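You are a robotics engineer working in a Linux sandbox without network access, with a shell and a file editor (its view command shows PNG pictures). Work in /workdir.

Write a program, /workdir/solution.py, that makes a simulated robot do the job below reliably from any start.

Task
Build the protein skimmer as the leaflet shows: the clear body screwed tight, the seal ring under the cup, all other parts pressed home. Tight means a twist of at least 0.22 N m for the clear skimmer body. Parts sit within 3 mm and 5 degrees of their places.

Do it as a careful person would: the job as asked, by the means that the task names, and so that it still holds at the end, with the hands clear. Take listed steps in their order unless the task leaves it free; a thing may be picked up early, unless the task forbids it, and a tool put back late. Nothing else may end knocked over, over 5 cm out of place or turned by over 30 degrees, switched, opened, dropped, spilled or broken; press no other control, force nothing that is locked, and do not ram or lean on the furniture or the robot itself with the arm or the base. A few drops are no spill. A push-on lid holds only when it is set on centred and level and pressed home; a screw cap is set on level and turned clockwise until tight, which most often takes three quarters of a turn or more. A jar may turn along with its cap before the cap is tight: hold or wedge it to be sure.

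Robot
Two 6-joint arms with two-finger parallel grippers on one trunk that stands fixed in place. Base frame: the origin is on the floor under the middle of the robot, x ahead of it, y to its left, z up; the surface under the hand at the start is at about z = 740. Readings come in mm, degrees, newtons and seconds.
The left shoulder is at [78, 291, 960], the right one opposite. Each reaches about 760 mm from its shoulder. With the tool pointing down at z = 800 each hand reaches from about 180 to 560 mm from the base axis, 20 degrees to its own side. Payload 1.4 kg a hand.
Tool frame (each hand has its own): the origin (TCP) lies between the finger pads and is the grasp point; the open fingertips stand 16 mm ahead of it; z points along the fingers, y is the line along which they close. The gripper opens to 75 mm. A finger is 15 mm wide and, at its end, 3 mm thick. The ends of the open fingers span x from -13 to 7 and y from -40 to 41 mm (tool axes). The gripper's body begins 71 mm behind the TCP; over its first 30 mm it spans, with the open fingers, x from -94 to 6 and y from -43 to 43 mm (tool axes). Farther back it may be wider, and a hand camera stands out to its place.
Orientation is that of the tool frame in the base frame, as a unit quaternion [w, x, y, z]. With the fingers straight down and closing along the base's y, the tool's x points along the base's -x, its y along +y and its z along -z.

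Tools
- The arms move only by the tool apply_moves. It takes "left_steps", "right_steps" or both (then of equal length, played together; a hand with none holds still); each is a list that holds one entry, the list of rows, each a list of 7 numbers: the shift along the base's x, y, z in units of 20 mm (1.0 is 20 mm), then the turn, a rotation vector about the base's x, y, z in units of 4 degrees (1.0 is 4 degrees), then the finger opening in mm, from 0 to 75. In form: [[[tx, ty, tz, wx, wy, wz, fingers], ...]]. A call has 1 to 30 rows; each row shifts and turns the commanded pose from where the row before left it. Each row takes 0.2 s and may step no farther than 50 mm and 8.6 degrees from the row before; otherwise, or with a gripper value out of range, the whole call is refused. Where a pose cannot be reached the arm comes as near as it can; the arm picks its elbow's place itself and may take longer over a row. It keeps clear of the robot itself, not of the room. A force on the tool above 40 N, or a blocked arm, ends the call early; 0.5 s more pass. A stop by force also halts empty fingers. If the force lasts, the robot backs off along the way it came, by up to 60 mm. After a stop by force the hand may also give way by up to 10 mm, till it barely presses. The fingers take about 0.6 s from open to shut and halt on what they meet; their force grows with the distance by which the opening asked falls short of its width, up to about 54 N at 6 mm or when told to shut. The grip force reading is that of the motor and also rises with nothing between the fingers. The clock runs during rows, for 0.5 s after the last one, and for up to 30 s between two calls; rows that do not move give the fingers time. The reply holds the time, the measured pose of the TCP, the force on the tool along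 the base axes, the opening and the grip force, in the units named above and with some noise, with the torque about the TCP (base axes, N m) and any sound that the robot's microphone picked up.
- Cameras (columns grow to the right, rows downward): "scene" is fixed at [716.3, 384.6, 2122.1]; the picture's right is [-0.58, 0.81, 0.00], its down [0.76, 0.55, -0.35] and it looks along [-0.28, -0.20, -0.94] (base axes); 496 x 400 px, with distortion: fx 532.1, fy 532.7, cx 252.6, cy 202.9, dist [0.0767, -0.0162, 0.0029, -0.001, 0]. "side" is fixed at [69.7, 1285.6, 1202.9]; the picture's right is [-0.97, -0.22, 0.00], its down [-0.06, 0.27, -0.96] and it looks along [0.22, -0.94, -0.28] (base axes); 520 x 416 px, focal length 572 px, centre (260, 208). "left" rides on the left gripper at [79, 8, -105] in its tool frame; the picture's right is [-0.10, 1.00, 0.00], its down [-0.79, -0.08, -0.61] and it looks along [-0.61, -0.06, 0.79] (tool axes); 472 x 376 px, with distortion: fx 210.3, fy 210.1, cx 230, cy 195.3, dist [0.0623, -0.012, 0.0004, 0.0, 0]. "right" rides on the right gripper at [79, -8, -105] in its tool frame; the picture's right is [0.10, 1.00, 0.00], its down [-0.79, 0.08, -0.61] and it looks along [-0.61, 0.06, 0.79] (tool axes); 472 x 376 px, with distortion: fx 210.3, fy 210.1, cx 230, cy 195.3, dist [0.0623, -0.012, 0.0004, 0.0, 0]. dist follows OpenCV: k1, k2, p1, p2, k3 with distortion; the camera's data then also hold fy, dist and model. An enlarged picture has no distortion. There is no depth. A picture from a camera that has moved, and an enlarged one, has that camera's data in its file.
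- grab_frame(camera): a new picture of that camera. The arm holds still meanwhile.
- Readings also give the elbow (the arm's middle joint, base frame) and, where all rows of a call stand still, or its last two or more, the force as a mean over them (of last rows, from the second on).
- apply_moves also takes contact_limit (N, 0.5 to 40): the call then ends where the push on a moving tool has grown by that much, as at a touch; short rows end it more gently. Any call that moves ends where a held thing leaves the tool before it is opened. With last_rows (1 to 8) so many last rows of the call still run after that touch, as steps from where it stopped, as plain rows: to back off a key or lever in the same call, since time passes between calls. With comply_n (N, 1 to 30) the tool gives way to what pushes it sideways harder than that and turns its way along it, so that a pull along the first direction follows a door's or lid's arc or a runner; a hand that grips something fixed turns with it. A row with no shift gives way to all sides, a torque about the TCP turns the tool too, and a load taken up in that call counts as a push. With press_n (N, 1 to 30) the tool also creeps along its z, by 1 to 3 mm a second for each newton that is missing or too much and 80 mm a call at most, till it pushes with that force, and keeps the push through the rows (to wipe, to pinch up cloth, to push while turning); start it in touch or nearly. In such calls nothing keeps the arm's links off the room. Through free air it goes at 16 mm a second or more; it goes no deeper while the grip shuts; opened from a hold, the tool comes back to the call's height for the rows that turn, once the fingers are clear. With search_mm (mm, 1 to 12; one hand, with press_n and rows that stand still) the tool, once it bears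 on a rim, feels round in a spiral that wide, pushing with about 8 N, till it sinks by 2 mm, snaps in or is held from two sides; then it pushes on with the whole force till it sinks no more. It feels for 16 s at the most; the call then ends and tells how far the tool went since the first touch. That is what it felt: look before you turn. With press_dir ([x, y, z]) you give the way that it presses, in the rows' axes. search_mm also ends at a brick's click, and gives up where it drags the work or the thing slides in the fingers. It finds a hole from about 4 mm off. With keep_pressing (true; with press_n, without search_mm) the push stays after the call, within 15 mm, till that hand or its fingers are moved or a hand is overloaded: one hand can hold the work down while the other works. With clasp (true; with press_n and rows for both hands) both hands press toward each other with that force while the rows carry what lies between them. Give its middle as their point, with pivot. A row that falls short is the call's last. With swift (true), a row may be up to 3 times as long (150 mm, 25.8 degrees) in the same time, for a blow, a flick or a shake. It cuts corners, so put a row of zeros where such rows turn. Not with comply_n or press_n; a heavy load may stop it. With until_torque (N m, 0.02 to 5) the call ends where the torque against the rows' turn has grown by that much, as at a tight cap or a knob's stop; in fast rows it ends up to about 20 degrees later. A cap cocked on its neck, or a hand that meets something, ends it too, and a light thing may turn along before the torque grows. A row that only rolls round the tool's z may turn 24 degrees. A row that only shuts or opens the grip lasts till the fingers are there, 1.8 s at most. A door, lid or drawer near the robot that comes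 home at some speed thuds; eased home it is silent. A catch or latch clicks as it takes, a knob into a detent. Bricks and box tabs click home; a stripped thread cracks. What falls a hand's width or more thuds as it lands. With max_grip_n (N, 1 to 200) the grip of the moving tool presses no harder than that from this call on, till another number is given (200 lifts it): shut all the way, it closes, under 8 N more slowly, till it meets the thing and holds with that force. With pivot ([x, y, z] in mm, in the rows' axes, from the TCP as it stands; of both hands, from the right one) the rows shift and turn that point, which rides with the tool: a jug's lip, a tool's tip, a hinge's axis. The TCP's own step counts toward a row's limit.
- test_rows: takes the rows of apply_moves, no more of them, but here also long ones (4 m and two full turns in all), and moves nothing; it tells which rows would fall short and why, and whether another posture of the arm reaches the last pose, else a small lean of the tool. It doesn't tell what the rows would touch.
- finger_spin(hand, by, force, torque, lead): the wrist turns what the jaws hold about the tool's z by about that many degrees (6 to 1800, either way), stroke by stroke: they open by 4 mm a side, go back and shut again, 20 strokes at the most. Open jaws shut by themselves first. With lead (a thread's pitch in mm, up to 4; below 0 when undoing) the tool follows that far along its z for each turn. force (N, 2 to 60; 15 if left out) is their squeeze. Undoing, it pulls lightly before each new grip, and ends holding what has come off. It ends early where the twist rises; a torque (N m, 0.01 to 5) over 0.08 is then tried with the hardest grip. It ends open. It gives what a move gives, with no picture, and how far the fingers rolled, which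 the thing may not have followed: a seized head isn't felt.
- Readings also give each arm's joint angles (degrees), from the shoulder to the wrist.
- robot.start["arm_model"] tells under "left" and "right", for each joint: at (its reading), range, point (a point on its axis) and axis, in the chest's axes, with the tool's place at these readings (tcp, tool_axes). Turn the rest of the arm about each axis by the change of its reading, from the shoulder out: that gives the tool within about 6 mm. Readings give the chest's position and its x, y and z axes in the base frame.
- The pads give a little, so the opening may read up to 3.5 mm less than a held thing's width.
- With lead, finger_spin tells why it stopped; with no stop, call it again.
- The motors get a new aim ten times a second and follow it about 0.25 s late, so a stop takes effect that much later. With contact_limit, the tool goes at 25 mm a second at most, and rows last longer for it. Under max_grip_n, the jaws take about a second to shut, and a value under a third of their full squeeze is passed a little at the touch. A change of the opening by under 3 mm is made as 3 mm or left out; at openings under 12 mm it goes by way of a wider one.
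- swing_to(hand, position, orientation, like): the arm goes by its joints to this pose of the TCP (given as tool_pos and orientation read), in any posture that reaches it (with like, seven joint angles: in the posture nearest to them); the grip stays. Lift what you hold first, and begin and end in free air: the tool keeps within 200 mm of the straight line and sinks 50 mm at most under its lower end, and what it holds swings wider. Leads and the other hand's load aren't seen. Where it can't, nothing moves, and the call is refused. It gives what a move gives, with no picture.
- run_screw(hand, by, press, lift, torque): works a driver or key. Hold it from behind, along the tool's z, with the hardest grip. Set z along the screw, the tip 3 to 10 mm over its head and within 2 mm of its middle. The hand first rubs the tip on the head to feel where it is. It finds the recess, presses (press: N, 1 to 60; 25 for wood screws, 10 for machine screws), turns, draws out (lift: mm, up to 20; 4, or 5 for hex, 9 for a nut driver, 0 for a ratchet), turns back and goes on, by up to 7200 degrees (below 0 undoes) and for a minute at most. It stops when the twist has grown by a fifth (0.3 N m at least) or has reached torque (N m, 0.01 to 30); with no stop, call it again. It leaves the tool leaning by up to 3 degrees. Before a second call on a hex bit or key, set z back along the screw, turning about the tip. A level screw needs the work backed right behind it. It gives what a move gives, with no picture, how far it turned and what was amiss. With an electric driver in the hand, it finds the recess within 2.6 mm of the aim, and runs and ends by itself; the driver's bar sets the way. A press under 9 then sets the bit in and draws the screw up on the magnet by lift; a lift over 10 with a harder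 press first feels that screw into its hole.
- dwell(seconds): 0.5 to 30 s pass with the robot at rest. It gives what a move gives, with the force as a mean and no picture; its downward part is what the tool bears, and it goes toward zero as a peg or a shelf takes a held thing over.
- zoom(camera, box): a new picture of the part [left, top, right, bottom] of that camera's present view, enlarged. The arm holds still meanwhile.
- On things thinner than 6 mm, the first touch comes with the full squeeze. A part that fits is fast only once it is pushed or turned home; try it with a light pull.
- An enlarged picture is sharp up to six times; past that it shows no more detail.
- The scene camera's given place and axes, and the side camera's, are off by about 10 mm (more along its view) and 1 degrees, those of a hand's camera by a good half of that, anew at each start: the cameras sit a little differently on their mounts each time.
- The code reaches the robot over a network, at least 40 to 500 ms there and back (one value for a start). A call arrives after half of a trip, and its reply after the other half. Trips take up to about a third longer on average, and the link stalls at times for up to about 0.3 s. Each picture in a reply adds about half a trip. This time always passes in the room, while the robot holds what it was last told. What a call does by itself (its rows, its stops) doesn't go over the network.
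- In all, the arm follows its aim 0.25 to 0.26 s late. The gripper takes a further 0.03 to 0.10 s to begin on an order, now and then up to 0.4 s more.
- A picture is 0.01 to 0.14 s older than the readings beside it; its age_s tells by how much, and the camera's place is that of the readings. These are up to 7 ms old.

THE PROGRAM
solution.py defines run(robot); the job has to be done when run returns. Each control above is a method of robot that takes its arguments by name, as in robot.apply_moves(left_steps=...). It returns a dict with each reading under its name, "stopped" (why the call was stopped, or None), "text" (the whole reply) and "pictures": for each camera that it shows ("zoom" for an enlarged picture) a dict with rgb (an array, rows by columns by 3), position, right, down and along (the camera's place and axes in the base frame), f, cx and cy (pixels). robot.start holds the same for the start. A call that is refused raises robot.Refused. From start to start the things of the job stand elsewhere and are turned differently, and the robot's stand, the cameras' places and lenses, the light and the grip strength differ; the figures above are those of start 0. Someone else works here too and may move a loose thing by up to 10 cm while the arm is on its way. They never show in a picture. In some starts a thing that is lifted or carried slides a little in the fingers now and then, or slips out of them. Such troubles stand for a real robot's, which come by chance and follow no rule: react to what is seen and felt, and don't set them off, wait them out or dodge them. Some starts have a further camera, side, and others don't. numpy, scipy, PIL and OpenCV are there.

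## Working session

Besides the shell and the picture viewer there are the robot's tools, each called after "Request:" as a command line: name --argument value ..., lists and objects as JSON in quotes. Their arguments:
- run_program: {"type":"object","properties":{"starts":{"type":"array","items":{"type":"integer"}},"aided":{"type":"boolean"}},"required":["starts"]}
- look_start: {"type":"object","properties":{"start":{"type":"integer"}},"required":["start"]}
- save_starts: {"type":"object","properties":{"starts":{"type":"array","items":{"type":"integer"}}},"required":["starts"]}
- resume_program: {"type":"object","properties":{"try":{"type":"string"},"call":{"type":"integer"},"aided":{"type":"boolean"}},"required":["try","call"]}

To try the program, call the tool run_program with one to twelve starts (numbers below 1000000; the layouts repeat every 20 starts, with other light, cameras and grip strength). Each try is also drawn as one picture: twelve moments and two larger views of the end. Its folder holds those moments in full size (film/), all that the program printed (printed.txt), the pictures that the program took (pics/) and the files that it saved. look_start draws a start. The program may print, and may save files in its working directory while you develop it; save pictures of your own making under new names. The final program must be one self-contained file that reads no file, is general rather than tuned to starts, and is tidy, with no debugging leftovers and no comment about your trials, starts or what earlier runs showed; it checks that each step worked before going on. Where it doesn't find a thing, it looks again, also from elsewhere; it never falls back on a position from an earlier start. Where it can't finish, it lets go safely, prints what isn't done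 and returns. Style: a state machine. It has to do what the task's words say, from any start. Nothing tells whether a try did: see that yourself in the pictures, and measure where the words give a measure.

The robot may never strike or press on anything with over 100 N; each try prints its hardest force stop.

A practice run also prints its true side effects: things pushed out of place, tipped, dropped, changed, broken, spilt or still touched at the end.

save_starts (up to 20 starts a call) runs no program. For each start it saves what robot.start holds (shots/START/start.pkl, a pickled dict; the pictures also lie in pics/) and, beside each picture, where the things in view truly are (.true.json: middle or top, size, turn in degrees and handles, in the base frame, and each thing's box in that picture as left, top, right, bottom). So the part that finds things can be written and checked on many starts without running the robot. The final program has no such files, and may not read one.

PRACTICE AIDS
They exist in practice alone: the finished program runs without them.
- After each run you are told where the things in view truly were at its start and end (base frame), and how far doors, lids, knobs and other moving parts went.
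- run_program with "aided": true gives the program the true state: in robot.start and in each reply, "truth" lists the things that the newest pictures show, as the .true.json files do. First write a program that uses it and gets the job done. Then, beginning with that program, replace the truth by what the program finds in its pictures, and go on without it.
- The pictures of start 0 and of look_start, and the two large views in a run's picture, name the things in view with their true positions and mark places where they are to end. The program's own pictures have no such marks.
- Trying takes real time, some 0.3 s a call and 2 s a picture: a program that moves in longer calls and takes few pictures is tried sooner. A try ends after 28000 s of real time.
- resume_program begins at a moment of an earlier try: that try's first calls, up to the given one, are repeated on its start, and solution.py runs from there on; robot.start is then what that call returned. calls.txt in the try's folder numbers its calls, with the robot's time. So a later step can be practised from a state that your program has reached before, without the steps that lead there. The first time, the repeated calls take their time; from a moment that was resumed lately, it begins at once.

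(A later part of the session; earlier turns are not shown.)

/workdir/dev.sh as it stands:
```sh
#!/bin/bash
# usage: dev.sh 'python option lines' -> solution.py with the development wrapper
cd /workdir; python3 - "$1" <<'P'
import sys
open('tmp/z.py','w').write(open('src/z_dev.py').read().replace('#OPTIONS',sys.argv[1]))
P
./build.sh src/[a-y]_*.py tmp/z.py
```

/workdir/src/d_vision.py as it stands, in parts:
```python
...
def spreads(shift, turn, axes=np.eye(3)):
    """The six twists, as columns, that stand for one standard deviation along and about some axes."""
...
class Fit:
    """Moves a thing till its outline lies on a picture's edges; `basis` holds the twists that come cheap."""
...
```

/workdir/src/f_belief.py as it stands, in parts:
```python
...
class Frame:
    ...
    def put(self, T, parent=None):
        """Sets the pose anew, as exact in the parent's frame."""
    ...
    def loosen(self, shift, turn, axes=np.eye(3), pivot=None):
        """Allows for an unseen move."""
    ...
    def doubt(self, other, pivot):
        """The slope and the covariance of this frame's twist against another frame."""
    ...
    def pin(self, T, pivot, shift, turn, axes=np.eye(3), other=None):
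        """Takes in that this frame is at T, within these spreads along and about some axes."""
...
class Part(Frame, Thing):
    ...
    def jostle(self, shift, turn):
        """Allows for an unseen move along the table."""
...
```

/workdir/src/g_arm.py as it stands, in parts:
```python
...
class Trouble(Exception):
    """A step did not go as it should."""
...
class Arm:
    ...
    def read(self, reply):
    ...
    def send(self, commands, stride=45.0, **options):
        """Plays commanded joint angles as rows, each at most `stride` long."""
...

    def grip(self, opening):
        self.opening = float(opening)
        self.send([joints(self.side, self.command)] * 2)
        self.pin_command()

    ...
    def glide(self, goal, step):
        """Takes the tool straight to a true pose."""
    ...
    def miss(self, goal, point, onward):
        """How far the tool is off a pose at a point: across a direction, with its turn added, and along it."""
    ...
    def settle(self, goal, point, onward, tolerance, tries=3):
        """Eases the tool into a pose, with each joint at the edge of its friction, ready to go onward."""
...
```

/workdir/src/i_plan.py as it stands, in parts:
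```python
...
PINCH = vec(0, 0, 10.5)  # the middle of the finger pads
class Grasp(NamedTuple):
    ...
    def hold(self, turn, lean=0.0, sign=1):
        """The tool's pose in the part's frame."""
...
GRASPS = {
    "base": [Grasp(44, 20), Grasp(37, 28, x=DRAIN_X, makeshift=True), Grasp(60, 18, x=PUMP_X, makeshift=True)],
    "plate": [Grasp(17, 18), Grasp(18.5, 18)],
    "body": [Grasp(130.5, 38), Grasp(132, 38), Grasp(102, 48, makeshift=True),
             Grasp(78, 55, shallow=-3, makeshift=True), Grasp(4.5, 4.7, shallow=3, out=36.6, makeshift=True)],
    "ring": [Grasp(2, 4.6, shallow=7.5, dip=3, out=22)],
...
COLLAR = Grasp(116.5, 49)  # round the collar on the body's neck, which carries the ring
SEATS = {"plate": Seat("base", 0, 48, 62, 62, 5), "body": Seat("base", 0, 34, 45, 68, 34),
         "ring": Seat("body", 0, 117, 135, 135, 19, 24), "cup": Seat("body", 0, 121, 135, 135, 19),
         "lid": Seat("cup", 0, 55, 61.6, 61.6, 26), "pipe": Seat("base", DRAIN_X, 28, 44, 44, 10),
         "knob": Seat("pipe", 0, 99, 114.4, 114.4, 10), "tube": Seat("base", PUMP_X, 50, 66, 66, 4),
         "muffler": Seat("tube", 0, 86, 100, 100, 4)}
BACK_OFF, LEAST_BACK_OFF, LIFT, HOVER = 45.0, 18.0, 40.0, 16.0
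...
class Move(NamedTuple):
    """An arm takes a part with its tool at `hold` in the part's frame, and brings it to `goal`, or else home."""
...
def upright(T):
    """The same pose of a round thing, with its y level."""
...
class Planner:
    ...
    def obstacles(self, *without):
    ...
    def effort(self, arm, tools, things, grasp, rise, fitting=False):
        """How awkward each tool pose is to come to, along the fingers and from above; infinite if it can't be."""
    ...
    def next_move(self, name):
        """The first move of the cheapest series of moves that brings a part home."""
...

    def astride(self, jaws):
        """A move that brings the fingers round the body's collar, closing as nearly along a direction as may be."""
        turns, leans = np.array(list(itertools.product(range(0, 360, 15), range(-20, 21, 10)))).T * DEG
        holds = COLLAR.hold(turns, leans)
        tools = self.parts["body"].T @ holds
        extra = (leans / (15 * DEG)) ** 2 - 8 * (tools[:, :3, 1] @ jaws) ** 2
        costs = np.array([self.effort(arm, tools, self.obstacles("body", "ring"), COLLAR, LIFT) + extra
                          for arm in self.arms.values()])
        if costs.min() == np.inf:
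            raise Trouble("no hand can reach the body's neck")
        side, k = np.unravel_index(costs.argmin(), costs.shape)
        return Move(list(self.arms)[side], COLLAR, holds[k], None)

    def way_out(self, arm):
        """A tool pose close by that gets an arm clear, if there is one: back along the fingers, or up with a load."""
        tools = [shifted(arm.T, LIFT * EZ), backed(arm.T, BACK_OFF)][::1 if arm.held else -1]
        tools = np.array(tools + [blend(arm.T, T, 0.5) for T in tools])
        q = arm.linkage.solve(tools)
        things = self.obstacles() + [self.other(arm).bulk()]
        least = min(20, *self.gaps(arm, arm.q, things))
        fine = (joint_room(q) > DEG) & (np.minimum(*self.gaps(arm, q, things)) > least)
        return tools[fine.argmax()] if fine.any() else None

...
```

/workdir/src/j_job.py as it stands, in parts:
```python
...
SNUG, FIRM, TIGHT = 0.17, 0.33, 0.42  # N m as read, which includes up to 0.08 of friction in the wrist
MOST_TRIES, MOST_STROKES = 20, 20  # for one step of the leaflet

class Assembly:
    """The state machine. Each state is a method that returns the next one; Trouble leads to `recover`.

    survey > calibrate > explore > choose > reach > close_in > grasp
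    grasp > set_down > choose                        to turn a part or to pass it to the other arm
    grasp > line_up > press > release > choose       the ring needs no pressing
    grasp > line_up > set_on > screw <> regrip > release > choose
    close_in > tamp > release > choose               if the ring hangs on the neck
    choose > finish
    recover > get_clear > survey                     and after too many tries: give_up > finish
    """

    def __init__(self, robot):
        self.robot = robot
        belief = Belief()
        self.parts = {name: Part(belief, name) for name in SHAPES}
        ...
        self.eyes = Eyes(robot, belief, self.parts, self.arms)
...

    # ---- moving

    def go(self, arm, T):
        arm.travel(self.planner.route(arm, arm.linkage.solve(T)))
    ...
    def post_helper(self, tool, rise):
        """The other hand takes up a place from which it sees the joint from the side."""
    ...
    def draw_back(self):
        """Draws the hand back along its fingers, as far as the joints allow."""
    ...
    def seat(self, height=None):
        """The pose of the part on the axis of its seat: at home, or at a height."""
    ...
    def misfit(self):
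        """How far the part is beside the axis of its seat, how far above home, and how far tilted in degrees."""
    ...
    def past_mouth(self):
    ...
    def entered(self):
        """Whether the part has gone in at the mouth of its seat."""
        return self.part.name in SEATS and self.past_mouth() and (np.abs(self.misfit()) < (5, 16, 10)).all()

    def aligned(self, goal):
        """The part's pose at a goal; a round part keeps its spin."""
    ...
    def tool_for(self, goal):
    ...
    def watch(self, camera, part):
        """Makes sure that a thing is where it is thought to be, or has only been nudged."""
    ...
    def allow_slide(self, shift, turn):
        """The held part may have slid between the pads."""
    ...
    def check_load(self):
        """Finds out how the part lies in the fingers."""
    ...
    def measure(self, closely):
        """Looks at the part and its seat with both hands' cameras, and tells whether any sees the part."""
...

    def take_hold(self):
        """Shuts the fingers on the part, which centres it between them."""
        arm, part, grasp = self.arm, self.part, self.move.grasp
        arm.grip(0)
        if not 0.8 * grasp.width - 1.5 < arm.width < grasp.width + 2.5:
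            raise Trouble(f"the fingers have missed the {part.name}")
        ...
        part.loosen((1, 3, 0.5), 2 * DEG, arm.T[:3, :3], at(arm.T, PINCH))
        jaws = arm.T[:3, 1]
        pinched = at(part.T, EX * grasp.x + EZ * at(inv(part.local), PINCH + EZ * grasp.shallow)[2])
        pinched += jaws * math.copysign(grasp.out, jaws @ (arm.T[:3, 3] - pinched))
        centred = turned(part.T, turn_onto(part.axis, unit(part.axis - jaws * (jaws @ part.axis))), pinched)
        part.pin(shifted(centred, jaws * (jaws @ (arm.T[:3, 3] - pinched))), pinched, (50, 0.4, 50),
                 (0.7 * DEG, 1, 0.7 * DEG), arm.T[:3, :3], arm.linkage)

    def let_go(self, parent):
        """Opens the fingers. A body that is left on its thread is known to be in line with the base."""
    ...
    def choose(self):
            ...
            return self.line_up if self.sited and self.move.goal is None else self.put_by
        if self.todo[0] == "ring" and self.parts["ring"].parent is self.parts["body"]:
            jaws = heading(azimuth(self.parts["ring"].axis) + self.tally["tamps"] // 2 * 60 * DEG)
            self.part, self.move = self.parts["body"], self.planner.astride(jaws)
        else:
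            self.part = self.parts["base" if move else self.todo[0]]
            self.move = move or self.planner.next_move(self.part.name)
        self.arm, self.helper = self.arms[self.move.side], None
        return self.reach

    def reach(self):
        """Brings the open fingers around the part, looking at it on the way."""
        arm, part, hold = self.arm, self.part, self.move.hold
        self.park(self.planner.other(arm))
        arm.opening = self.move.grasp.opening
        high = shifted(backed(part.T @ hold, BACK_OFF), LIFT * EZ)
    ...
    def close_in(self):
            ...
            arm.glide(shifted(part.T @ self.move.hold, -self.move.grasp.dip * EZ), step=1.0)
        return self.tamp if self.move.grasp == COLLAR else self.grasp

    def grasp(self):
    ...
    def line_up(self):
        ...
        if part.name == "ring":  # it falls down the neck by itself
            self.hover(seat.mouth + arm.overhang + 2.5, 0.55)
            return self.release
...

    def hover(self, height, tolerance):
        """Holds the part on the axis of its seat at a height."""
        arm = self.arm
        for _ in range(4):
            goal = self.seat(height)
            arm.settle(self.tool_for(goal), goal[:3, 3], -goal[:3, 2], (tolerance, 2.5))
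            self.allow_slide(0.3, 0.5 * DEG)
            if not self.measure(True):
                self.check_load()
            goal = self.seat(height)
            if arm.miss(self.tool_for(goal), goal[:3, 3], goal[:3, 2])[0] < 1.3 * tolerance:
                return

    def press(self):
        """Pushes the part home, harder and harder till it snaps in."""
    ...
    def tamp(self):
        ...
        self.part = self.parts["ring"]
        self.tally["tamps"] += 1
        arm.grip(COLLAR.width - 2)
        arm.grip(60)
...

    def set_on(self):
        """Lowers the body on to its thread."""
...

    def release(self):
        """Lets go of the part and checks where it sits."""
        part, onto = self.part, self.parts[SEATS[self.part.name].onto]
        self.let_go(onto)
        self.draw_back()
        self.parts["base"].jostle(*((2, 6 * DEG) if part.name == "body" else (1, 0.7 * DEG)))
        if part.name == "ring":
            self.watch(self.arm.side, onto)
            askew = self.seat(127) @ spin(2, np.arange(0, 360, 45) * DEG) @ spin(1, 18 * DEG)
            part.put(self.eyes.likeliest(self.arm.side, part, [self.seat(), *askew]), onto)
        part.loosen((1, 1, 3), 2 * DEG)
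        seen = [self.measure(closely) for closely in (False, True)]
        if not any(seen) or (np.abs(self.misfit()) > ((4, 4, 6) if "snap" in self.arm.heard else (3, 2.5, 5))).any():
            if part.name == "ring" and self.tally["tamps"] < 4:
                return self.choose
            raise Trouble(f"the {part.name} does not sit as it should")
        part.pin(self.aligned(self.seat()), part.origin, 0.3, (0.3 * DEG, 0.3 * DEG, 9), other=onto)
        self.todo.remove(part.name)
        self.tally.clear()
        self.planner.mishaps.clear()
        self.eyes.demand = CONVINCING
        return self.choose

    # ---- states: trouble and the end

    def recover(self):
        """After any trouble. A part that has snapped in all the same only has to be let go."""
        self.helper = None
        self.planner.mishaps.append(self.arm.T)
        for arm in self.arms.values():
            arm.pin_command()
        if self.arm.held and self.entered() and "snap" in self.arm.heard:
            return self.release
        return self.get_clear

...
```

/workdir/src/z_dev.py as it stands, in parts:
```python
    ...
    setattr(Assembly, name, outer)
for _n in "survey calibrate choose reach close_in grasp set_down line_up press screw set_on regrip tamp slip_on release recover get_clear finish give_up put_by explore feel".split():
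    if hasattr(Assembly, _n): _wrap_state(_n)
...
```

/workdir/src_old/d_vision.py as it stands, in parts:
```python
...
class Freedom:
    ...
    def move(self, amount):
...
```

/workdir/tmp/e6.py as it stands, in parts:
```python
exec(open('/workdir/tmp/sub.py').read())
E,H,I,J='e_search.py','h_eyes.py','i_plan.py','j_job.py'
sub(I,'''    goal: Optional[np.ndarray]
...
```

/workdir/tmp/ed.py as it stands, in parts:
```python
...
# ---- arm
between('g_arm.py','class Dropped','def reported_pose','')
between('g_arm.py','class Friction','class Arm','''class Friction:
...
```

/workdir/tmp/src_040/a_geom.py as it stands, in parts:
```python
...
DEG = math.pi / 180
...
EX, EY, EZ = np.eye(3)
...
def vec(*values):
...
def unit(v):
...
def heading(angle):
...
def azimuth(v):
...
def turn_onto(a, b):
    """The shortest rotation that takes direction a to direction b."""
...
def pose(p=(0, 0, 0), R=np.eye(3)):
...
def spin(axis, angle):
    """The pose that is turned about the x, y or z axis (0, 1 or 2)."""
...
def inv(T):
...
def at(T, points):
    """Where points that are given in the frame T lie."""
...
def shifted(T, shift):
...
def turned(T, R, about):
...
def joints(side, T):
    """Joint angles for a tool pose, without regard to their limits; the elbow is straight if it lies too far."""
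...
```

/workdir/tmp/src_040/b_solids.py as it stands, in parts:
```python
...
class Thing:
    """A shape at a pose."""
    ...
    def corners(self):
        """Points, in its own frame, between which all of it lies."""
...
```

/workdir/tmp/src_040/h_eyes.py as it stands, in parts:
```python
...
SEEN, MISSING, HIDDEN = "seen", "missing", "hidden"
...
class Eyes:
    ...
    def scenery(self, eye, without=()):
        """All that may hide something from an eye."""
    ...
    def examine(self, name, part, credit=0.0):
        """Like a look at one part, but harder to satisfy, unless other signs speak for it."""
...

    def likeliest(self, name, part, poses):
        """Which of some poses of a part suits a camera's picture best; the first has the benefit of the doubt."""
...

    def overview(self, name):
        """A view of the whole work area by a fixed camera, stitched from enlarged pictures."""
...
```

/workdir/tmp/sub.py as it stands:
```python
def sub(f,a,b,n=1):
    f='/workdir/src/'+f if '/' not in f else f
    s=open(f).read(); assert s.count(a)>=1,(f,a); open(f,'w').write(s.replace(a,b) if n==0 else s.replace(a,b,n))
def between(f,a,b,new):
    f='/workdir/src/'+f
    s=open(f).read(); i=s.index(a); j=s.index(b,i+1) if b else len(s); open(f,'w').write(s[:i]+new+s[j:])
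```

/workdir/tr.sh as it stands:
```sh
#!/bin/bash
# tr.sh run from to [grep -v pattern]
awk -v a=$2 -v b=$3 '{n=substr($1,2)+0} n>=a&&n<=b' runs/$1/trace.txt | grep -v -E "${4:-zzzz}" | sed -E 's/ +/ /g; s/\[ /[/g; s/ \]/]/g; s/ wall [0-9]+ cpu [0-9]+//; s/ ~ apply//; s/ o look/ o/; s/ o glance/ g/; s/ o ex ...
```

```bash
cd /workdir && ./tr.sh 039_start57 320 375
```

```text
[320] r 8 [572 -185.3 803] F [-1 0 -1.9] M [0 -0.04 -0.02] w 4.50 59.30 
[321] o right fingers 0.89/1/95/0.3; ring 0.94/1/151/0.8
[321] truth [566, -204, 791] 2 -113 [788, 794] base [371, 63, 773] 75 0
[321] == line_up ring right [335.39 -100.31 2.04]
[322] r 15 [351.1 66.3 953] F [-3.6 -4.6 -2.5] M [-0.03 -0.04 -0.06] w 4.50 59.10 
[323] o right fingers 0.84/0/94/0.2; ring 0.93/0/160/0.2
[324] o right base 0.93/2/183/5.1
[325] l 10 [335.1 210.5 988.3] F [3 2.1 0.5] M [0.03 0.02 0.03] w 74.90 0 
[326] g left base 0.89/0/29/1.4; body 0.78/0/54/0.3; holder 0.71/1/65/2.7; ring 0.91/0/52/1.2; tube 0.99/0/30/1.2; lid 0.88/0/46/1.2; cup 0.47/0/29/0.2; muffler 0.68/0/41/0.1
[327] o right base 0.93/0/125/0.9; body 0.80/0/120/0.5; ring 0.91/1/279/0.4
[328] o left base 0.71/0/50/0.5; body 0.90/2/136/1.0; ring 0.82/1/132/0.7
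[329] r 8 [353.9 63.8 921.5] F [4 5.4 2.6] M [0 -0.04 0.01] w 4.50 59.30  m [4.45 18.05 0.87]
[330] r 8 [356.6 61.7 925.2] F [-0.9 -0.6 -1.1] M [-0.01 0 0.03] w 4.50 58.80  m [2.73 21.85 0.84]
[331] r 8 [357.5 63.2 926.6] F [2.2 1.8 0] M [0 0.02 0.08] w 4.50 58.90  m [0.88 23.46 0.09]
[332] o right base 0.95/1/65/1.3; body 0.78/0/169/0.6; ring 0.92/1/567/0.4
[333] o left body 0.94/2/238/1.5; ring 0.80/2/341/1.3
[334] r 8 [358 64.3 930.2] F [0.3 0.7 -0.2] M [0.03 0 0.03] w 4.50 59.20  m [0.32 27.32 0.06]
[335] r 8 [357.9 64.2 925.4] F [3.3 3 0.9] M [0.01 0.04 -0.01] w 4.50 58.80  m [0.51 22.59 0.17]
[336] r 8 [358.6 64 929.2] F [5.1 5.6 1.7] M [-0.06 0.04 -0.03] w 4.50 58.30  m [0.96 26.39 0.1]
[337] o right base 0.96/0/58/0.1; body 0.73/0/185/0.6; ring 0.93/0/566/0.1
[338] o left body 0.94/0/257/0.5; ring 0.79/0/340/0.5
[339] r 8 [358.6 64.1 928.6] F [2.2 1.6 -0.3] M [0.01 0.02 0.06] w 4.50 59.40  m [0.61 25.69 0.18]
[340] r 8 [358.5 64.8 926.9] F [-0.1 0.1 -0.6] M [0.01 0.01 0.01] w 4.50 59.20  m [0.43 24.11 0.19]
[341] o right base 0.94/3/61/0.8; body 0.78/3/185/0.6; ring 0.92/0/565/0.1
[342] o left body 0.94/0/245/0.6; ring 0.80/0/343/0.4
[343] r 8 [358.2 64.9 926.4] F [2.5 3 0.1] M [0.02 0.02 0.03] w 4.50 59  m [0.7 23.62 0.4]
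[344] r 8 [357.5 63.6 925.9] F [1.9 3 0.5] M [-0.02 0.03 0.04] w 4.50 58.90  m [1.62 23.23 0.21]
[345] r 8 [358.2 64.8 927.1] F [1.7 0.8 -0.2] M [-0.02 0.03 0.03] w 4.50 59.10  m [0.76 24.53 0.22]
[346] o right base 0.95/0/59/0.2; body 0.80/0/185/0.5; ring 0.93/0/564/0.1
[347] o left body 0.92/0/244/0.4; ring 0.79/0/343/0.2
[347] truth [372, 62, 917] 1 -31 [915, 920] base [371, 63, 773] 75 0
[347] == release ring right [1.02 24.33 0.36]
[348] r 2 [358.1 64.9 927.1] F [-0.2 0.2 -0.8] M [0 -0.01 0.03] w 21.30 0  m [1.02 24.33 0.36]
[349] r 8 [348.7 49.7 967.8] F [-0.7 -1.5 -1.3] M [0.03 -0.01 -0.01] w 21.30 0.10  m [1.02 24.33 0.36]
[350] o right body 0.72/1/140/1.2
[352] o right base 0.93/0/156/0.5; body 0.78/0/134/0.0; ring 0.93/1/205/0.7
[353] o left base 0.76/0/67/0.2; body 0.91/1/149/0.8; ring 0.85/0/139/0.3
[354] o right base 0.92/0/71/0.3; body 0.74/0/179/0.2; ring 0.92/0/380/0.2
[355] o left body 0.91/0/244/0.1; ring 0.90/1/287/0.8
[355] truth [372, 62, 904] 19 -37 [891, 916] base [371, 63, 773] 75 0
[355] == choose ring right [0.21 10.58 19.04]
[355] == reach body left [0.08 0.03 0.21]
[356] r 23 [148.9 -522.5 1022.2] F [0.8 -3.5 2.3] M [0.01 0.04 -0.01] w 21.30 0.10 
[357] l 11 [372.4 53.9 946.5] F [-4.8 4.4 -2.1] M [-0.09 -0.03 -0.01] w 65.80 0  m [0.08 0.03 0.21]
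[358] o left body 0.61/2/123/2.9
[359] l 8 [371.7 56.2 925.7] F [2.2 -1.5 1.7] M [0.04 0.01 -0.07] w 65.80 0  m [0.08 0.02 0.22]
[360] l 8 [370.2 58.3 922.7] F [1.7 -1.3 -0.1] M [0.05 0.03 -0.04] w 65.80 0.20  m [0.08 0.02 0.22]
[361] o left body 0.69/1/104/0.7
[362] l 7 [371.3 57.6 905] F [1 -0.7 1.6] M [0.01 0.07 -0.03] w 65.80 0.10  m [0.09 0.02 0.22]
[362] == close_in body left [0.09 0.02 0.22]
[363] l 8 [369.5 59.5 898.6] F [-2.6 2.6 -1.3] M [0.04 -0.02 -0.01] w 65.80 0  m [0.09 0.02 0.22]
[364] l 8 [370.6 57.6 901] F [-1.3 1.9 0.8] M [0.04 -0.03 0.02] w 65.80 0.10  m [0.09 0.02 0.22]
[365] l 8 [370.7 58.3 899.7] F [-0.7 1.9 0] M [0.05 -0.01 -0.02] w 65.80 0  m [0.09 0.02 0.22]
[366] o left body 0.76/1/126/0.6
[366] truth [371, 63, 842] 0 139 [774, 909] base [371, 63, 773] 75 0
[366] == tamp body left [0.08 0.02 0.21]
[367] l 2 [370.1 58.3 899.8] F [0.3 1 1.5] M [-0.03 0.06 0.02] w 48.60 9.70  m [0.21 10.58 19.04]
[368] l 2 [370.1 58.5 899.5] F [-1.6 2.1 0.8] M [0.03 -0.01 0] w 60.50 0.10  m [0.21 10.58 19.04]
[369] l 9 [367.6 60.7 929.8] F [0.3 0.6 -1.7] M [0 -0.03 0.02] w 60.50 0  m [0.21 10.58 19.04]
[370] l 8 [369.5 56.7 932.1] F [1.4 -0.6 0.4] M [0.07 0.05 -0.03] w 60.50 0  m [0.21 10.58 19.04]
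[371] l 8 [369.8 58 932.5] F [0.5 -1.2 1.1] M [0.04 -0.01 -0.01] w 60.50 0.10  m [0.21 10.58 19.04]
[372] l 8 [370.5 57 935.7] F [0.4 -0.3 0.1] M [0.04 0 -0.02] w 60.50 0  m [0.21 10.58 19.04]
[373] l 2 [370.5 56.7 935.3] F [1.2 -0.8 1.4] M [0 0.03 -0.02] w 41.60 0.10  m [0.21 10.58 19.04]
[374] l 13 [370.6 58.7 923.5] F [-0.3 0.5 2.3] M [0.05 0.06 -0.03] w 41.60 0.10  m [0.21 10.58 19.04]
[375] l 3 [367.3 60.1 934.1] F [-3.6 3.8 -1.8] M [0 -0.03 -0.05] w 41.60 0  m [0.21 10.58 19.04]
```

```bash
cd /workdir && cat > tmp/e1.py <<'E'
exec(open('/workdir/tmp/sub.py').read())
between('i_plan.py','    def astride(self, jaws):','    def way_out(self, arm):','''    def to_neck(self, part, grasp, tools, extra):
        """The cheapest move to one of some tool poses at the body's neck."""
        costs = np.array([self.effort(arm, tools, self.obstacles("body", "ring"), grasp, LIFT) + extra
                          for arm in self.arms.values()])
        if costs.min() == np.inf:
            raise Trouble("no hand can reach the body's neck")
        side, k = np.unravel_index(costs.argmin(), costs.shape)
        return Move(list(self.arms)[side], grasp, inv(part.T) @ tools[k], None)

    def astride(self, jaws):
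        """A move that brings the fingers round the body's collar, closing as nearly along a direction as may be."""
        turns, leans = np.array(list(itertools.product(range(0, 360, 15), range(-20, 21, 10)))).T * DEG
        tools = self.parts["body"].T @ COLLAR.hold(turns, leans)
        extra = (leans / (15 * DEG)) ** 2 - 8 * (tools[:, :3, 1] @ jaws) ** 2
        return self.to_neck(self.parts["body"], COLLAR, tools, extra)

    def unhook(self):
        """A move that takes the ring off the neck's rim by its crest, with the jaws level."""
        ring, grasp = self.parts["ring"], GRASPS["ring"][0]
        T = upright(ring.T)
        level = turned(T, turn_onto(ring.axis, EZ), at(T, vec(-grasp.out, 0, grasp.height)))
        signs, leans = np.array(list(itertools.product((1, -1), range(-20, 21, 5)))).T
        tools = level @ grasp.hold(signs * 90 * DEG, leans * DEG, signs)
        return self.to_neck(ring, grasp, tools, (leans / 8) ** 2)

''')
between('j_job.py','''        jaws = arm.T[:3, 1]
        pinched = at''','''        part.pin(shifted(centred''','''        jaws = arm.T[:3, 1]
        across = unit(jaws - part.axis * (jaws @ part.axis))
        pinched = at(part.T, EX * grasp.x + EZ * at(inv(part.local), PINCH + EZ * grasp.shallow)[2])
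        pinched += across * math.copysign(grasp.out, jaws @ (arm.T[:3, 3] - pinched))
        centred = part.T if part.name == "ring" else turned(part.T, turn_onto(across, jaws), pinched)
''')
between('j_job.py','''        if self.todo[0] == "ring" and self.parts["ring"].parent is self.parts["body"]:''','''    def reach(self):''','''        if self.todo[0] == "ring" and self.parts["ring"].parent is self.parts["body"]:
            return self.free_ring
        name = "base" if move else self.todo[0]
        return self.begin(name, move or self.planner.next_move(name))

    def free_ring(self):
        """A ring that hangs on the neck's rim is pushed down; if it is too steep for that, it is set on anew."""
        ring = self.parts["ring"]
        self.tally["hangs"] += 1
        if (ring.slant > JAMMED) == bool(self.tally["hangs"] % 3):  # every third time the other way is tried
            return self.begin("ring", self.planner.unhook())
        return self.begin("body", self.planner.astride(heading(azimuth(ring.axis))))

''')
sub('j_job.py','''    # ---- moving

''','''    def begin(self, name, move):
        """Takes up a move, and gives its first state."""
        self.part, self.move, self.arm, self.helper = self.parts[name], move, self.arms[move.side], None
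        return self.reach

    # ---- moving

''')
sub('j_job.py','''MOST_TRIES, MOST''','''JAMMED = 19  # degrees of slant from which a ring that hangs on the neck can't be pushed over the rim
MOST_TRIES, MOST''')
E
python3 tmp/e1.py; grep -n "self.part = \|self.part, " src/j_job.py; sed -n 1,209p src/a_geom.py | grep -n "^def " 
```

```text
36:        self.part, self.arm, self.helper, self.move = self.parts["base"], self.arms["left"], None, None
53:        self.part, self.move, self.arm, self.helper = self.parts[name], move, self.arms[move.side], None
199:        arm, part, grasp = self.arm, self.part, self.move.grasp
304:        arm, part, hold = self.arm, self.part, self.move.hold
351:        arm, part, goal = self.arm, self.part, self.move.goal
380:        arm, part, seat = self.arm, self.part, SEATS[self.part.name]
446:        self.part = self.parts["ring"]
493:        arm, part, base = self.arm, self.part, self.parts["base"]
510:        part, onto = self.part, self.parts[SEATS[self.part.name].onto]
31:def vec(*values):
35:def norm(v):
39:def unit(v):
43:def cross(a, b):
49:def wrap(angle):
53:def heading(angle):
57:def azimuth(v):
61:def angle_between(a, b):
65:def rot(turn):
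69:def rotvec(R):
73:def turn_onto(a, b):
81:def pose(p=(0, 0, 0), R=np.eye(3)):
87:def spin(axis, angle):
96:def inv(T):
101:def at(T, points):
109:def shifted(T, shift):
113:def turned(T, R, about):
117:def twisted(T, twist, about):
122:def twist_between(A, B, about):
128:def moved_pivot(old, new):
135:def standing(x, y, z=TABLE, yaw=0.0):
139:def blend(A, B, s):
143:def gap(A, B):
148:def tool_pose(p, facing, lean):
163:def chain(side, q):
178:def forward(side, q):
182:def jacobian(side, q):
188:def joints(side, T):
207:def joint_room(q):
```

```bash
cd /workdir && cat > tmp/e2.py <<'E'
exec(open('/workdir/tmp/sub.py').read())
between('j_job.py','    def release(self):','        part.pin(self.aligned(self.seat()), part.origin, 0.3','''    def release(self):
        """Lets go of the part in its seat."""
        name = self.part.name
        self.let_go(self.parts[SEATS[name].onto])
        self.draw_back()
        self.parts["base"].jostle(*((2, 6 * DEG) if name == "body" else (1, 0.7 * DEG)))
        return self.find_ring if name == "ring" else self.inspect

    def find_ring(self):
        """Both hands look whether the ring has dropped to its collar or hangs on the neck's rim."""
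        ring, body = self.part, self.parts["body"]
        self.watch(self.arm.side, body)
        if not self.helper:
            self.post_helper(self.arm.T, 0.0)
        cameras = [arm.side for arm in (self.arm, self.helper) if arm]
        crest = pose(-GRASPS["ring"][0].out * EX)
        hanging = [self.seat(SEATS["ring"].mouth) @ spin(2, turn * DEG) @ crest @ spin(1, slant * DEG) @ inv(crest)
                   for turn in range(0, 360, 30) for slant in (14, 24)]
        ring.put(self.eyes.likeliest(cameras, ring, [self.seat(), *hanging]), body)
        ring.loosen(1.5, 4 * DEG)
        if SEEN not in [self.eyes.examine(camera, ring) for camera in cameras]:
            raise Trouble("the ring is not on the neck")
        return self.inspect

    def inspect(self):
        """Checks that the part sits at home; only then its step is done."""
        part, onto = self.part, self.parts[SEATS[self.part.name].onto]
        part.loosen((1, 1, 3), 2 * DEG)
        seen = [self.measure(closely) for closely in (False, True)]
        if not any(seen) or (np.abs(self.misfit()) > ((4, 4, 6) if "snap" in self.arm.heard else (3, 2.5, 5))).any():
            if part.name == "ring" and any(seen):
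                return self.choose
            raise Trouble(f"the {part.name} does not sit as it should")
''')
between('h_eyes.py','    def likeliest(self','    def overview(self','''    def likeliest(self, names, part, poses):
        """Which of some poses of a part suits some cameras' pictures best; the first has the benefit of the doubt."""
        supports = 0.1 * (np.arange(len(poses)) == 0)
        for name in names:
            view = self.cameras[name].view(at(np.array(poses), part.corners()).reshape(-1, 3), 8.0)
            others = self.scenery(view.origin, [part])
            supports += [Fit(view, Thing(part.shape, T), others, spreads(1.5, 3 * DEG), T[:3, 3],
                             reaches=(12, 6, 3)).support for T in poses]
        return poses[supports.argmax()]

''')
sub('j_job.py','''        self.tally["tamps"] += 1
''','')
sub('j_job.py','''        """Whether the part has gone in at the mouth of its seat."""
        return self.part.name in SEATS and self.past_mouth() and (np.abs(self.misfit()) < (5, 16, 10)).all()
''','''        """Whether a part that is to be pressed or screwed has gone in at the mouth of its seat."""
        fast = self.part.name not in ("base", "ring")
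        return fast and self.past_mouth() and (np.abs(self.misfit()) < (5, 16, 10)).all()
''')
sub('j_job.py','self.hover(seat.mouth + arm.overhang + 2.5, 0.55)','self.hover(seat.mouth + arm.overhang + 2.5, 0.4)')
between('j_job.py','    def hover(self, height, tolerance):','    def press(self):','''    def hover(self, height, tolerance):
        """Holds the part on the axis of its seat at a height. Each round is content with a little less."""
        arm = self.arm
        for slack in np.linspace(1, 1.6, 8):
            goal = self.seat(height)
            arm.settle(self.tool_for(goal), goal[:3, 3], -goal[:3, 2], (slack * tolerance, 2.5))
            self.allow_slide(0.3, 0.5 * DEG)
            if not self.measure(True):
                self.check_load()
            goal = self.seat(height)
            if arm.miss(self.tool_for(goal), goal[:3, 3], goal[:3, 2])[0] < 1.25 * slack * tolerance:
                return

''')
sub('z_dev.py','tamp slip_on release','tamp free_ring find_ring inspect release')
between('j_job.py','    survey > calibrate','    choose > finish','''    survey > calibrate > explore > choose > reach > close_in > grasp
    grasp > set_down > choose                        to turn a part or to pass it to the other arm
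    grasp > line_up > press <> feel > release > inspect > choose
    grasp > line_up > set_on > screw <> regrip > release
    grasp > line_up > release > find_ring > inspect  the ring needs no pressing
    choose > free_ring > reach > close_in > tamp > release, or > grasp
''')
E
python3 tmp/e2.py; ./dev.sh 'RESUME=("039_start57",355,"choose")
JAMMED=5
STOP_AT=lambda job,state,part: "ring" not in job.todo or COUNT[0]>440'
```

```text
(no output)
```

Request:
resume_program --try "039_start57" --call 355 --aided true

```text
start 57: the program ran to its end; ended at 565 s after 48 calls; force stops 0; side effects: none; picture: runs/044_start57/film.png
truly, at the start (base frame, mm): skimmer base middle [418.0, 65.0, 773.0], turned 103.0 degrees; black seal ring middle [576.0, -203.0, 761.0], turned -119.0 degrees; red bubble plate middle [467.0, 236.0, 750.0], turned 84.0 degrees; clear skimmer body middle [301.0, 326.0, 773.0], turned -163.0 degrees; collection cup middle [383.0, -429.0, 771.0], turned -46.0 degrees; red cup lid middle [280.0, -150.0, 753.0], turned 148.0 degrees; grey drain pipe middle [467.0, 390.0, 797.0], turned -65.0 degrees; red level knob middle [259.0, 91.0, 754.0], turned 97.0 degrees; blue air tube middle [537.0, -275.0, 800.0], turned -119.0 degrees; white air muffler middle [374.0, -338.0, 753.0], turned -29.0 degrees; skimmer parts holder middle [562.0, -229.0, 754.0], turned -119.0 degrees
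truly, at the end (base frame, mm): skimmer base middle [350.0, 66.0, 773.0], turned 71.0 degrees; black seal ring middle [350.0, 66.0, 893.0], turned -7.0 degrees; red bubble plate middle [350.0, 66.0, 798.0], turned 61.0 degrees; clear skimmer body middle [350.0, 66.0, 842.0], turned 138.0 degrees; collection cup middle [383.0, -429.0, 771.0], turned -46.0 degrees; red cup lid middle [280.0, -150.0, 753.0], turned 148.0 degrees; grey drain pipe middle [467.0, 390.0, 797.0], turned -65.0 degrees; red level knob middle [259.0, 91.0, 754.0], turned 97.0 degrees; blue air tube middle [534.0, -276.0, 800.0], turned -116.0 degrees; white air muffler middle [374.0, -338.0, 753.0], turned -29.0 degrees; skimmer parts holder middle [556.0, -229.0, 754.0], turned -116.0 degrees
wall 72 cpu 4 calls 403
```

```bash
cd /workdir && ./tr.sh 044_start57 355 403
```

```text
[355] == choose ring right [0.21 10.58 19.04]
[355] == free_ring ring right [0.21 10.58 19.04]
[355] == reach ring left [0.21 10.58 19.04]
[356] r 23 [149.3 -522.3 1021.9] F [1.1 -0.9 0] M [-0.04 0.05 -0.08] w 21.30 0.10 
[357] l 9 [351.6 58.6 972.3] F [-3.7 3.6 -2.2] M [-0.06 0.01 -0.02] w 21.30 0.20  m [0.21 10.58 19.04]
[358] o left ring 0.84/2/330/2.7
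[359] l 8 [352.8 60.8 952.9] F [1.3 -0.1 0.9] M [0.03 0.01 -0.03] w 21.30 0  m [0.21 10.57 19.07]
[360] l 8 [350.9 62.2 951.3] F [2.8 -2.5 1.2] M [0.09 -0.03 0.01] w 21.30 0.10  m [0.21 10.57 19.07]
[361] o left ring 0.83/6/430/2.0
[362] l 7 [352 60.8 932.1] F [1.1 0.2 1.3] M [-0.01 0 0] w 21.30 0.10  m [0.2 10.58 19.07]
[362] == close_in ring left [0.2 10.58 19.07]
[363] l 8 [349.9 62.6 923.4] F [-0.4 1.8 0.1] M [0.07 -0.01 0.01] w 21.30 0  m [0.2 10.58 19.07]
[364] l 8 [350.8 60.6 927.5] F [0.5 0.4 0.7] M [0.02 0.03 0] w 21.30 0  m [0.2 10.58 19.07]
[365] o left ring 0.88/0/380/0.4
[366] l 5 [350.4 60.3 924.4] F [0.1 -0.9 1.3] M [0.03 -0.03 0.03] w 21.30 0.20  m [0.2 10.57 19.07]
[366] truth [372, 62, 904] 19 -37 [891, 916] base [371, 63, 773] 75 0
[366] == grasp ring left [0.2 10.57 19.07]
[367] l 2 [352 60.5 924.4] F [1.8 -0.9 1.9] M [0.03 0.07 0.13] w 7 59.10  m [0.2 10.57 19.07]
[368] l 8 [348.6 60.6 962.1] F [-2.5 2.2 -2.2] M [-0.1 0.01 0.02] w 4.90 59 
[369] o left fingers 0.77/1/121/0.4; ring 0.92/18/129/5.6
[369] truth [367, 60, 937] 29 -40 [920, 954] base [350, 66, 773] 71 0
[369] == line_up ring left [4.34 44.21 28.12]
[370] l 6 [341.3 50.2 963.1] F [3.6 -3.8 2.3] M [-0.02 0.07 -0.04] w 4.90 59.10 
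[371] o left fingers 0.79/0/122/0.3; ring 0.85/0/148/0.5
[372] o left base!missing 0.12/1/286/2.6
[373] o left base 0.86/16/398/20.7
[374] r 11 [353.3 -175.1 1004.9] F [2.3 -0.6 2.1] M [-0.13 0.02 0.02] w 74.90 0 
[375] g right base 0.64/1/78/4.8; body 0.71/0/48/0.4; pipe 0.96/1/39/3.8; ring 0.74/0/44/0.4; knob 0.95/1/30/1.3
[376] o left base 0.91/1/193/0.5; body 0.88/1/148/0.5; ring 0.95/0/342/0.8
[377] o right base 0.54/8/108/2.2; body 0.88/4/137/1.2; ring 0.79/0/150/0.4
[378] l 8 [321.4 52.8 928] F [0.4 -0.7 -0.2] M [0 0.03 -0.04] w 4.90 59.20  m [0.81 20.84 0.5]
[379] l 8 [323.1 52.2 929.6] F [1.1 -0.5 2] M [0 0.09 -0.05] w 4.90 58.60  m [1.2 22.88 0.44]
[380] l 8 [322.9 52 928.1] F [1.4 -0.5 1.8] M [-0.01 0.05 0] w 4.90 58.10  m [1.27 21.29 0.25]
[381] o left base 1/0/20/0.2; body 0.81/0/151/0.4; ring 0.93/1/564/0.3
[382] o right body 0.69/3/195/0.6; ring 0.77/5/352/1.9
[383] l 8 [323.2 53.1 929.2] F [0.9 0.1 0.3] M [-0.01 0.06 -0.04] w 4.90 58.50  m [0.85 23.37 0.31]
[384] l 8 [322.8 53.6 926.9] F [0.1 0.2 0.9] M [0.01 0.03 -0.02] w 4.90 59  m [1.03 20.88 0.17]
[385] l 8 [322.3 53.1 927.7] F [-0.3 1.1 0.1] M [-0.01 0.07 -0.03] w 4.90 59.80  m [0.75 21.85 0.23]
[386] o left base 1/0/16/0.1; body 0.87/0/151/0.2; ring 0.93/1/569/0.1
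[387] o right body 0.84/1/197/0.6; ring 0.73/1/360/1.0
[388] l 8 [322.6 53.3 927.8] F [-0.2 0.4 0.2] M [0.01 0.06 -0.03] w 4.90 58.60  m [1 22.11 0.14]
[389] l 8 [323.2 51.9 927.6] F [0 -1.3 1.4] M [0.03 0.06 -0.04] w 4.90 59.30  m [0.98 21.9 0.12]
[390] l 8 [322.4 52.4 927.2] F [0.3 0.2 0.5] M [-0.01 0.06 -0.03] w 4.90 59  m [0.02 21.41 0.24]
[391] o left base 1/0/22/0.2; body 0.83/0/151/0.1; ring 0.94/1/564/0.2
[392] o right body 0.85/1/195/0.5; ring 0.79/1/362/0.8
[392] truth [349, 66, 914] 0 -7 [912, 916] base [350, 66, 773] 71 0
[392] == release ring left [0.31 21.29 0.54]
[393] l 2 [322.5 52.4 927.6] F [0.6 0.4 1.2] M [0.03 0.09 -0.02] w 22 0.10  m [0.31 21.29 0.54]
[394] l 8 [298.7 50.1 963] F [1.9 -2.4 -0.5] M [0.01 0.05 -0.04] w 22 0.10  m [0.31 21.29 0.54]
[394] truth [350, 66, 893] 0 -7 [891, 895] base [350, 66, 773] 71 0
[394] == find_ring ring left [0.31 21.29 0.54]
[395] o left body 0.76/0/206/0.5
[398] x left ring 0.75/0/397/0.3
[399] x right ring 0.61/1/268/0.9
[399] truth [350, 66, 893] 0 -7 [891, 895] base [350, 66, 773] 71 0
[399] == inspect ring left [0.17 -0.39 1.42]
[400] o left base 0.87/0/241/0.3; body 0.84/0/199/0.2; ring 0.75/2/325/0.9
[401] o right base 0.68/1/130/0.9; body 0.90/1/121/1.3; ring 0.89/1/131/0.2
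[402] o left base 1/0/36/0.0; body 0.87/0/200/0.3; ring 0.80/6/423/0.5
[403] o right body 0.90/1/163/1.1; ring 0.43/2/250/0.6
[403] truth [350, 66, 893] 0 -7 [891, 895] base [350, 66, 773] 71 0
[403] == choose ring left [0.08 -0.37 0.31]
```

```bash
cd /workdir && cat > tmp/e3.py <<'E'
exec(open('/workdir/tmp/sub.py').read())
sub('g_arm.py','''    def grip(self, opening):
        self.opening = float(opening)
        self.send([joints(self.side, self.command)] * 2)
''','''    def grip(self, opening, force=200):
        self.opening = float(opening)
        self.send([joints(self.side, self.command)] * 2, max_grip_n=force)
''')
sub('j_job.py','''    def take_hold(self):''','''    def take_hold(self, force=200):''')
sub('j_job.py','''        arm.grip(0)
''','''        arm.grip(0, force)
''')
sub('j_job.py','''        return self.tamp if self.move.grasp == COLLAR else self.grasp
''','''        if self.move.grasp == COLLAR:
            return self.tamp
        return self.unhook if part.name == "ring" and part.parent is self.parts["body"] else self.grasp
''')
sub('j_job.py','''    def set_on(self):''','''    def unhook(self):
        """Plucks the ring from the rim. The pinch is light at first, as it may take in the neck's wall too."""
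        self.take_hold(force=3)
        self.arm.glide(shifted(self.arm.T, 12 * EZ), step=0.6)
        self.arm.grip(0)
        self.arm.glide(shifted(self.arm.T, 30 * EZ), step=5.0)
        self.check_load()
        return self.line_up

    def set_on(self):''')
sub('i_plan.py','def unhook(self):','def by_crest(self):')
sub('j_job.py','self.planner.unhook()','self.planner.by_crest()')
sub('z_dev.py','tamp free_ring','tamp unhook free_ring')
E
python3 tmp/e3.py; ./dev.sh 'RESUME=("039_start57",355,"choose")
JAMMED=5
STOP_AT=lambda job,state,part: "ring" not in job.todo or COUNT[0]>440'
```

```text
(no output)
```

Request:
resume_program --try "039_start57" --call 355 --aided true

```text
start 57: the program ran to its end; ended at 617 s after 81 calls; force stops 0; side effects: none; picture: runs/045_start57/film.png
truly, at the start (base frame, mm): skimmer base middle [418.0, 65.0, 773.0], turned 103.0 degrees; black seal ring middle [576.0, -203.0, 761.0], turned -119.0 degrees; red bubble plate middle [467.0, 236.0, 750.0], turned 84.0 degrees; clear skimmer body middle [301.0, 326.0, 773.0], turned -163.0 degrees; collection cup middle [383.0, -429.0, 771.0], turned -46.0 degrees; red cup lid middle [280.0, -150.0, 753.0], turned 148.0 degrees; grey drain pipe middle [467.0, 390.0, 797.0], turned -65.0 degrees; red level knob middle [259.0, 91.0, 754.0], turned 97.0 degrees; blue air tube middle [537.0, -275.0, 800.0], turned -119.0 degrees; white air muffler middle [374.0, -338.0, 753.0], turned -29.0 degrees; skimmer parts holder middle [562.0, -229.0, 754.0], turned -119.0 degrees
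truly, at the end (base frame, mm): skimmer base middle [371.0, 63.0, 773.0], turned 75.0 degrees; black seal ring middle [370.0, 62.0, 893.0], turned -42.0 degrees; red bubble plate middle [371.0, 63.0, 798.0], turned 64.0 degrees; clear skimmer body middle [371.0, 63.0, 842.0], turned 139.0 degrees; collection cup middle [383.0, -429.0, 771.0], turned -46.0 degrees; red cup lid middle [280.0, -150.0, 753.0], turned 148.0 degrees; grey drain pipe middle [467.0, 390.0, 797.0], turned -65.0 degrees; red level knob middle [259.0, 91.0, 754.0], turned 97.0 degrees; blue air tube middle [534.0, -276.0, 800.0], turned -116.0 degrees; white air muffler middle [374.0, -338.0, 753.0], turned -29.0 degrees; leaflet middle [739.0, 117.0, 873.0], turned -111.0 degrees; skimmer parts holder middle [556.0, -229.0, 754.0], turned -116.0 degrees
[367] unhook: the fingers have missed the ring
[391] unhook: the fingers have missed the ring
wall 88 cpu 5 calls 436
```

```bash
cd /workdir && ./tr.sh 045_start57 362 385
```

```text
[362] l 7 [351.3 60 933.2] F [2.6 -1.3 1.6] M [0 0.01 -0.03] w 21.30 0.10  m [0.2 10.58 19.07]
[362] == close_in ring left [0.2 10.58 19.07]
[363] l 8 [350.2 61.7 925.9] F [1.6 -0.7 0.9] M [0.08 0 0.02] w 21.30 0  m [0.2 10.58 19.07]
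[364] l 8 [351.6 60.6 927.4] F [0.2 0.4 0.4] M [0.01 0 0] w 21.30 0  m [0.2 10.58 19.07]
[365] o left ring 0.89/1/379/0.8
[366] l 5 [350.5 61 924.8] F [1.8 -2.5 1.3] M [0.04 -0.02 -0.01] w 21.30 0.10  m [0.2 10.58 19.08]
[366] truth [372, 62, 904] 19 -37 [891, 916] base [371, 63, 773] 75 0
[366] == unhook ring left [0.2 10.58 19.08]
[367] l 2 [351.8 60.5 924.6] F [1.9 -0.5 1.2] M [-0.07 0.02 0.04] w 8 6.40  m [0.2 10.58 19.08]
[367] unhook: the fingers have missed the ring
[367] truth [372, 62, 903] 19 -38 [891, 916] base [371, 62, 773] 75 0
[367] == recover ring left [0.2 10.58 19.08]
[367] truth [372, 62, 903] 19 -38 [891, 916] base [371, 62, 773] 75 0
[367] == get_clear ring left [0.2 10.58 19.08]
[368] l 2 [351 60.7 924.6] F [0 0.1 0.2] M [0.02 -0.02 0.05] w 22 0.10  m [0.2 10.58 19.08]
[369] l 8 [348.6 64 969.9] F [-1 1.5 -2.1] M [0 -0.02 0.02] w 22 0.10  m [0.2 10.58 19.08]
[369] truth [372, 62, 903] 19 -38 [891, 916] base [371, 62, 773] 75 0
[369] == survey ring left [0.2 10.58 19.08]
[370] l 17 [147.9 521.7 1022.3] F [1.8 2.7 3.3] M [0.02 0.07 0.03] w 22 0.10  m [0.2 10.58 19.08]
[371] x scene leaflet 0.97/5/294/5.1
[372] x scene base 0.68/0/477/0.6
[373] x scene holder 0.86/4/241/6.0
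[374] x scene ring 1/1/234/2.6
[375] x scene tube 0.72/0/96/0.1
[376] x scene muffler 0.84/0/106/0.8
[377] x scene lid 0.99/0/124/1.0
[378] x scene knob 0.86/0/97/1.8
[379] x scene cup 0.91/0/201/1.5
[380] x scene pipe 0.84/0/137/1.7
[380] truth [372, 62, 903] 19 -38 [891, 916] base [371, 62, 773] 75 0
[380] == explore ring left [1.24 10.57 19.07]
[380] truth [372, 62, 903] 19 -38 [891, 916] base [371, 62, 773] 75 0
[380] == choose ring left [1.24 10.57 19.07]
[380] truth [372, 62, 903] 19 -38 [891, 916] base [371, 62, 773] 75 0
[380] == free_ring ring left [1.24 10.57 19.07]
[380] == reach ring left [1.24 10.57 19.07]
[381] l 17 [350.7 64.6 973.5] F [-4.7 4.7 -2.8] M [-0.06 0 -0.04] w 22 0.10  m [1.24 10.57 19.07]
[382] o left ring 0.82/1/344/1.8
[383] l 8 [352.1 62.3 953.9] F [1 -0.1 1.1] M [0.04 -0.02 -0.02] w 22 0.10  m [1.27 10.56 19.1]
[384] o left ring 0.88/14/360/2.8
[385] l 8 [350.8 60.9 930.1] F [-1.8 1.7 0.3] M [0.01 0.02 -0.02] w 22 0  m [1.27 10.56 19.15]
[385] == close_in ring left [1.27 10.56 19.15]
```

```bash
cd /workdir && cat > tmp/e4.py <<'E'
exec(open('/workdir/tmp/sub.py').read())
sub('j_job.py','''    def take_hold(self, force=200):''','''    def take_hold(self):''')
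sub('j_job.py','''        arm.grip(0, force)
''','''        arm.grip(0)
''')
between('j_job.py','''    def unhook(self):''','''    def set_on(self):''','''    def unhook(self):
        """A light pinch takes in the ring and the neck's wall, and slides up till only the ring is left in it."""
        self.arm.grip(0, force=3)
        self.arm.glide(shifted(self.arm.T, 6 * EZ), step=0.5)
        self.part.loosen(2, 5 * DEG)
        return self.grasp

''')
E
python3 tmp/e4.py; ./dev.sh 'RESUME=("039_start57",355,"choose")
JAMMED=5
STOP_AT=lambda job,state,part: "ring" not in job.todo or COUNT[0]>420'
```

```text
(no output)
```

Request:
resume_program --try "039_start57" --call 355 --aided true

```text
start 57: the program ran to its end; ended at 573 s after 53 calls; force stops 0; side effects: none; picture: runs/046_start57/film.png
truly, at the start (base frame, mm): skimmer base middle [418.0, 65.0, 773.0], turned 103.0 degrees; black seal ring middle [576.0, -203.0, 761.0], turned -119.0 degrees; red bubble plate middle [467.0, 236.0, 750.0], turned 84.0 degrees; clear skimmer body middle [301.0, 326.0, 773.0], turned -163.0 degrees; collection cup middle [383.0, -429.0, 771.0], turned -46.0 degrees; red cup lid middle [280.0, -150.0, 753.0], turned 148.0 degrees; grey drain pipe middle [467.0, 390.0, 797.0], turned -65.0 degrees; red level knob middle [259.0, 91.0, 754.0], turned 97.0 degrees; blue air tube middle [537.0, -275.0, 800.0], turned -119.0 degrees; white air muffler middle [374.0, -338.0, 753.0], turned -29.0 degrees; skimmer parts holder middle [562.0, -229.0, 754.0], turned -119.0 degrees
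truly, at the end (base frame, mm): skimmer base middle [344.0, 75.0, 773.0], turned 73.0 degrees; black seal ring middle [344.0, 76.0, 893.0], turned -9.0 degrees; red bubble plate middle [344.0, 75.0, 798.0], turned 63.0 degrees; clear skimmer body middle [344.0, 75.0, 842.0], turned 138.0 degrees; collection cup middle [383.0, -429.0, 771.0], turned -46.0 degrees; red cup lid middle [280.0, -150.0, 753.0], turned 148.0 degrees; grey drain pipe middle [467.0, 390.0, 797.0], turned -65.0 degrees; red level knob middle [259.0, 91.0, 754.0], turned 97.0 degrees; blue air tube middle [534.0, -276.0, 800.0], turned -116.0 degrees; white air muffler middle [374.0, -338.0, 753.0], turned -29.0 degrees; skimmer parts holder middle [556.0, -229.0, 754.0], turned -116.0 degrees
wall 73 cpu 4 calls 408
```

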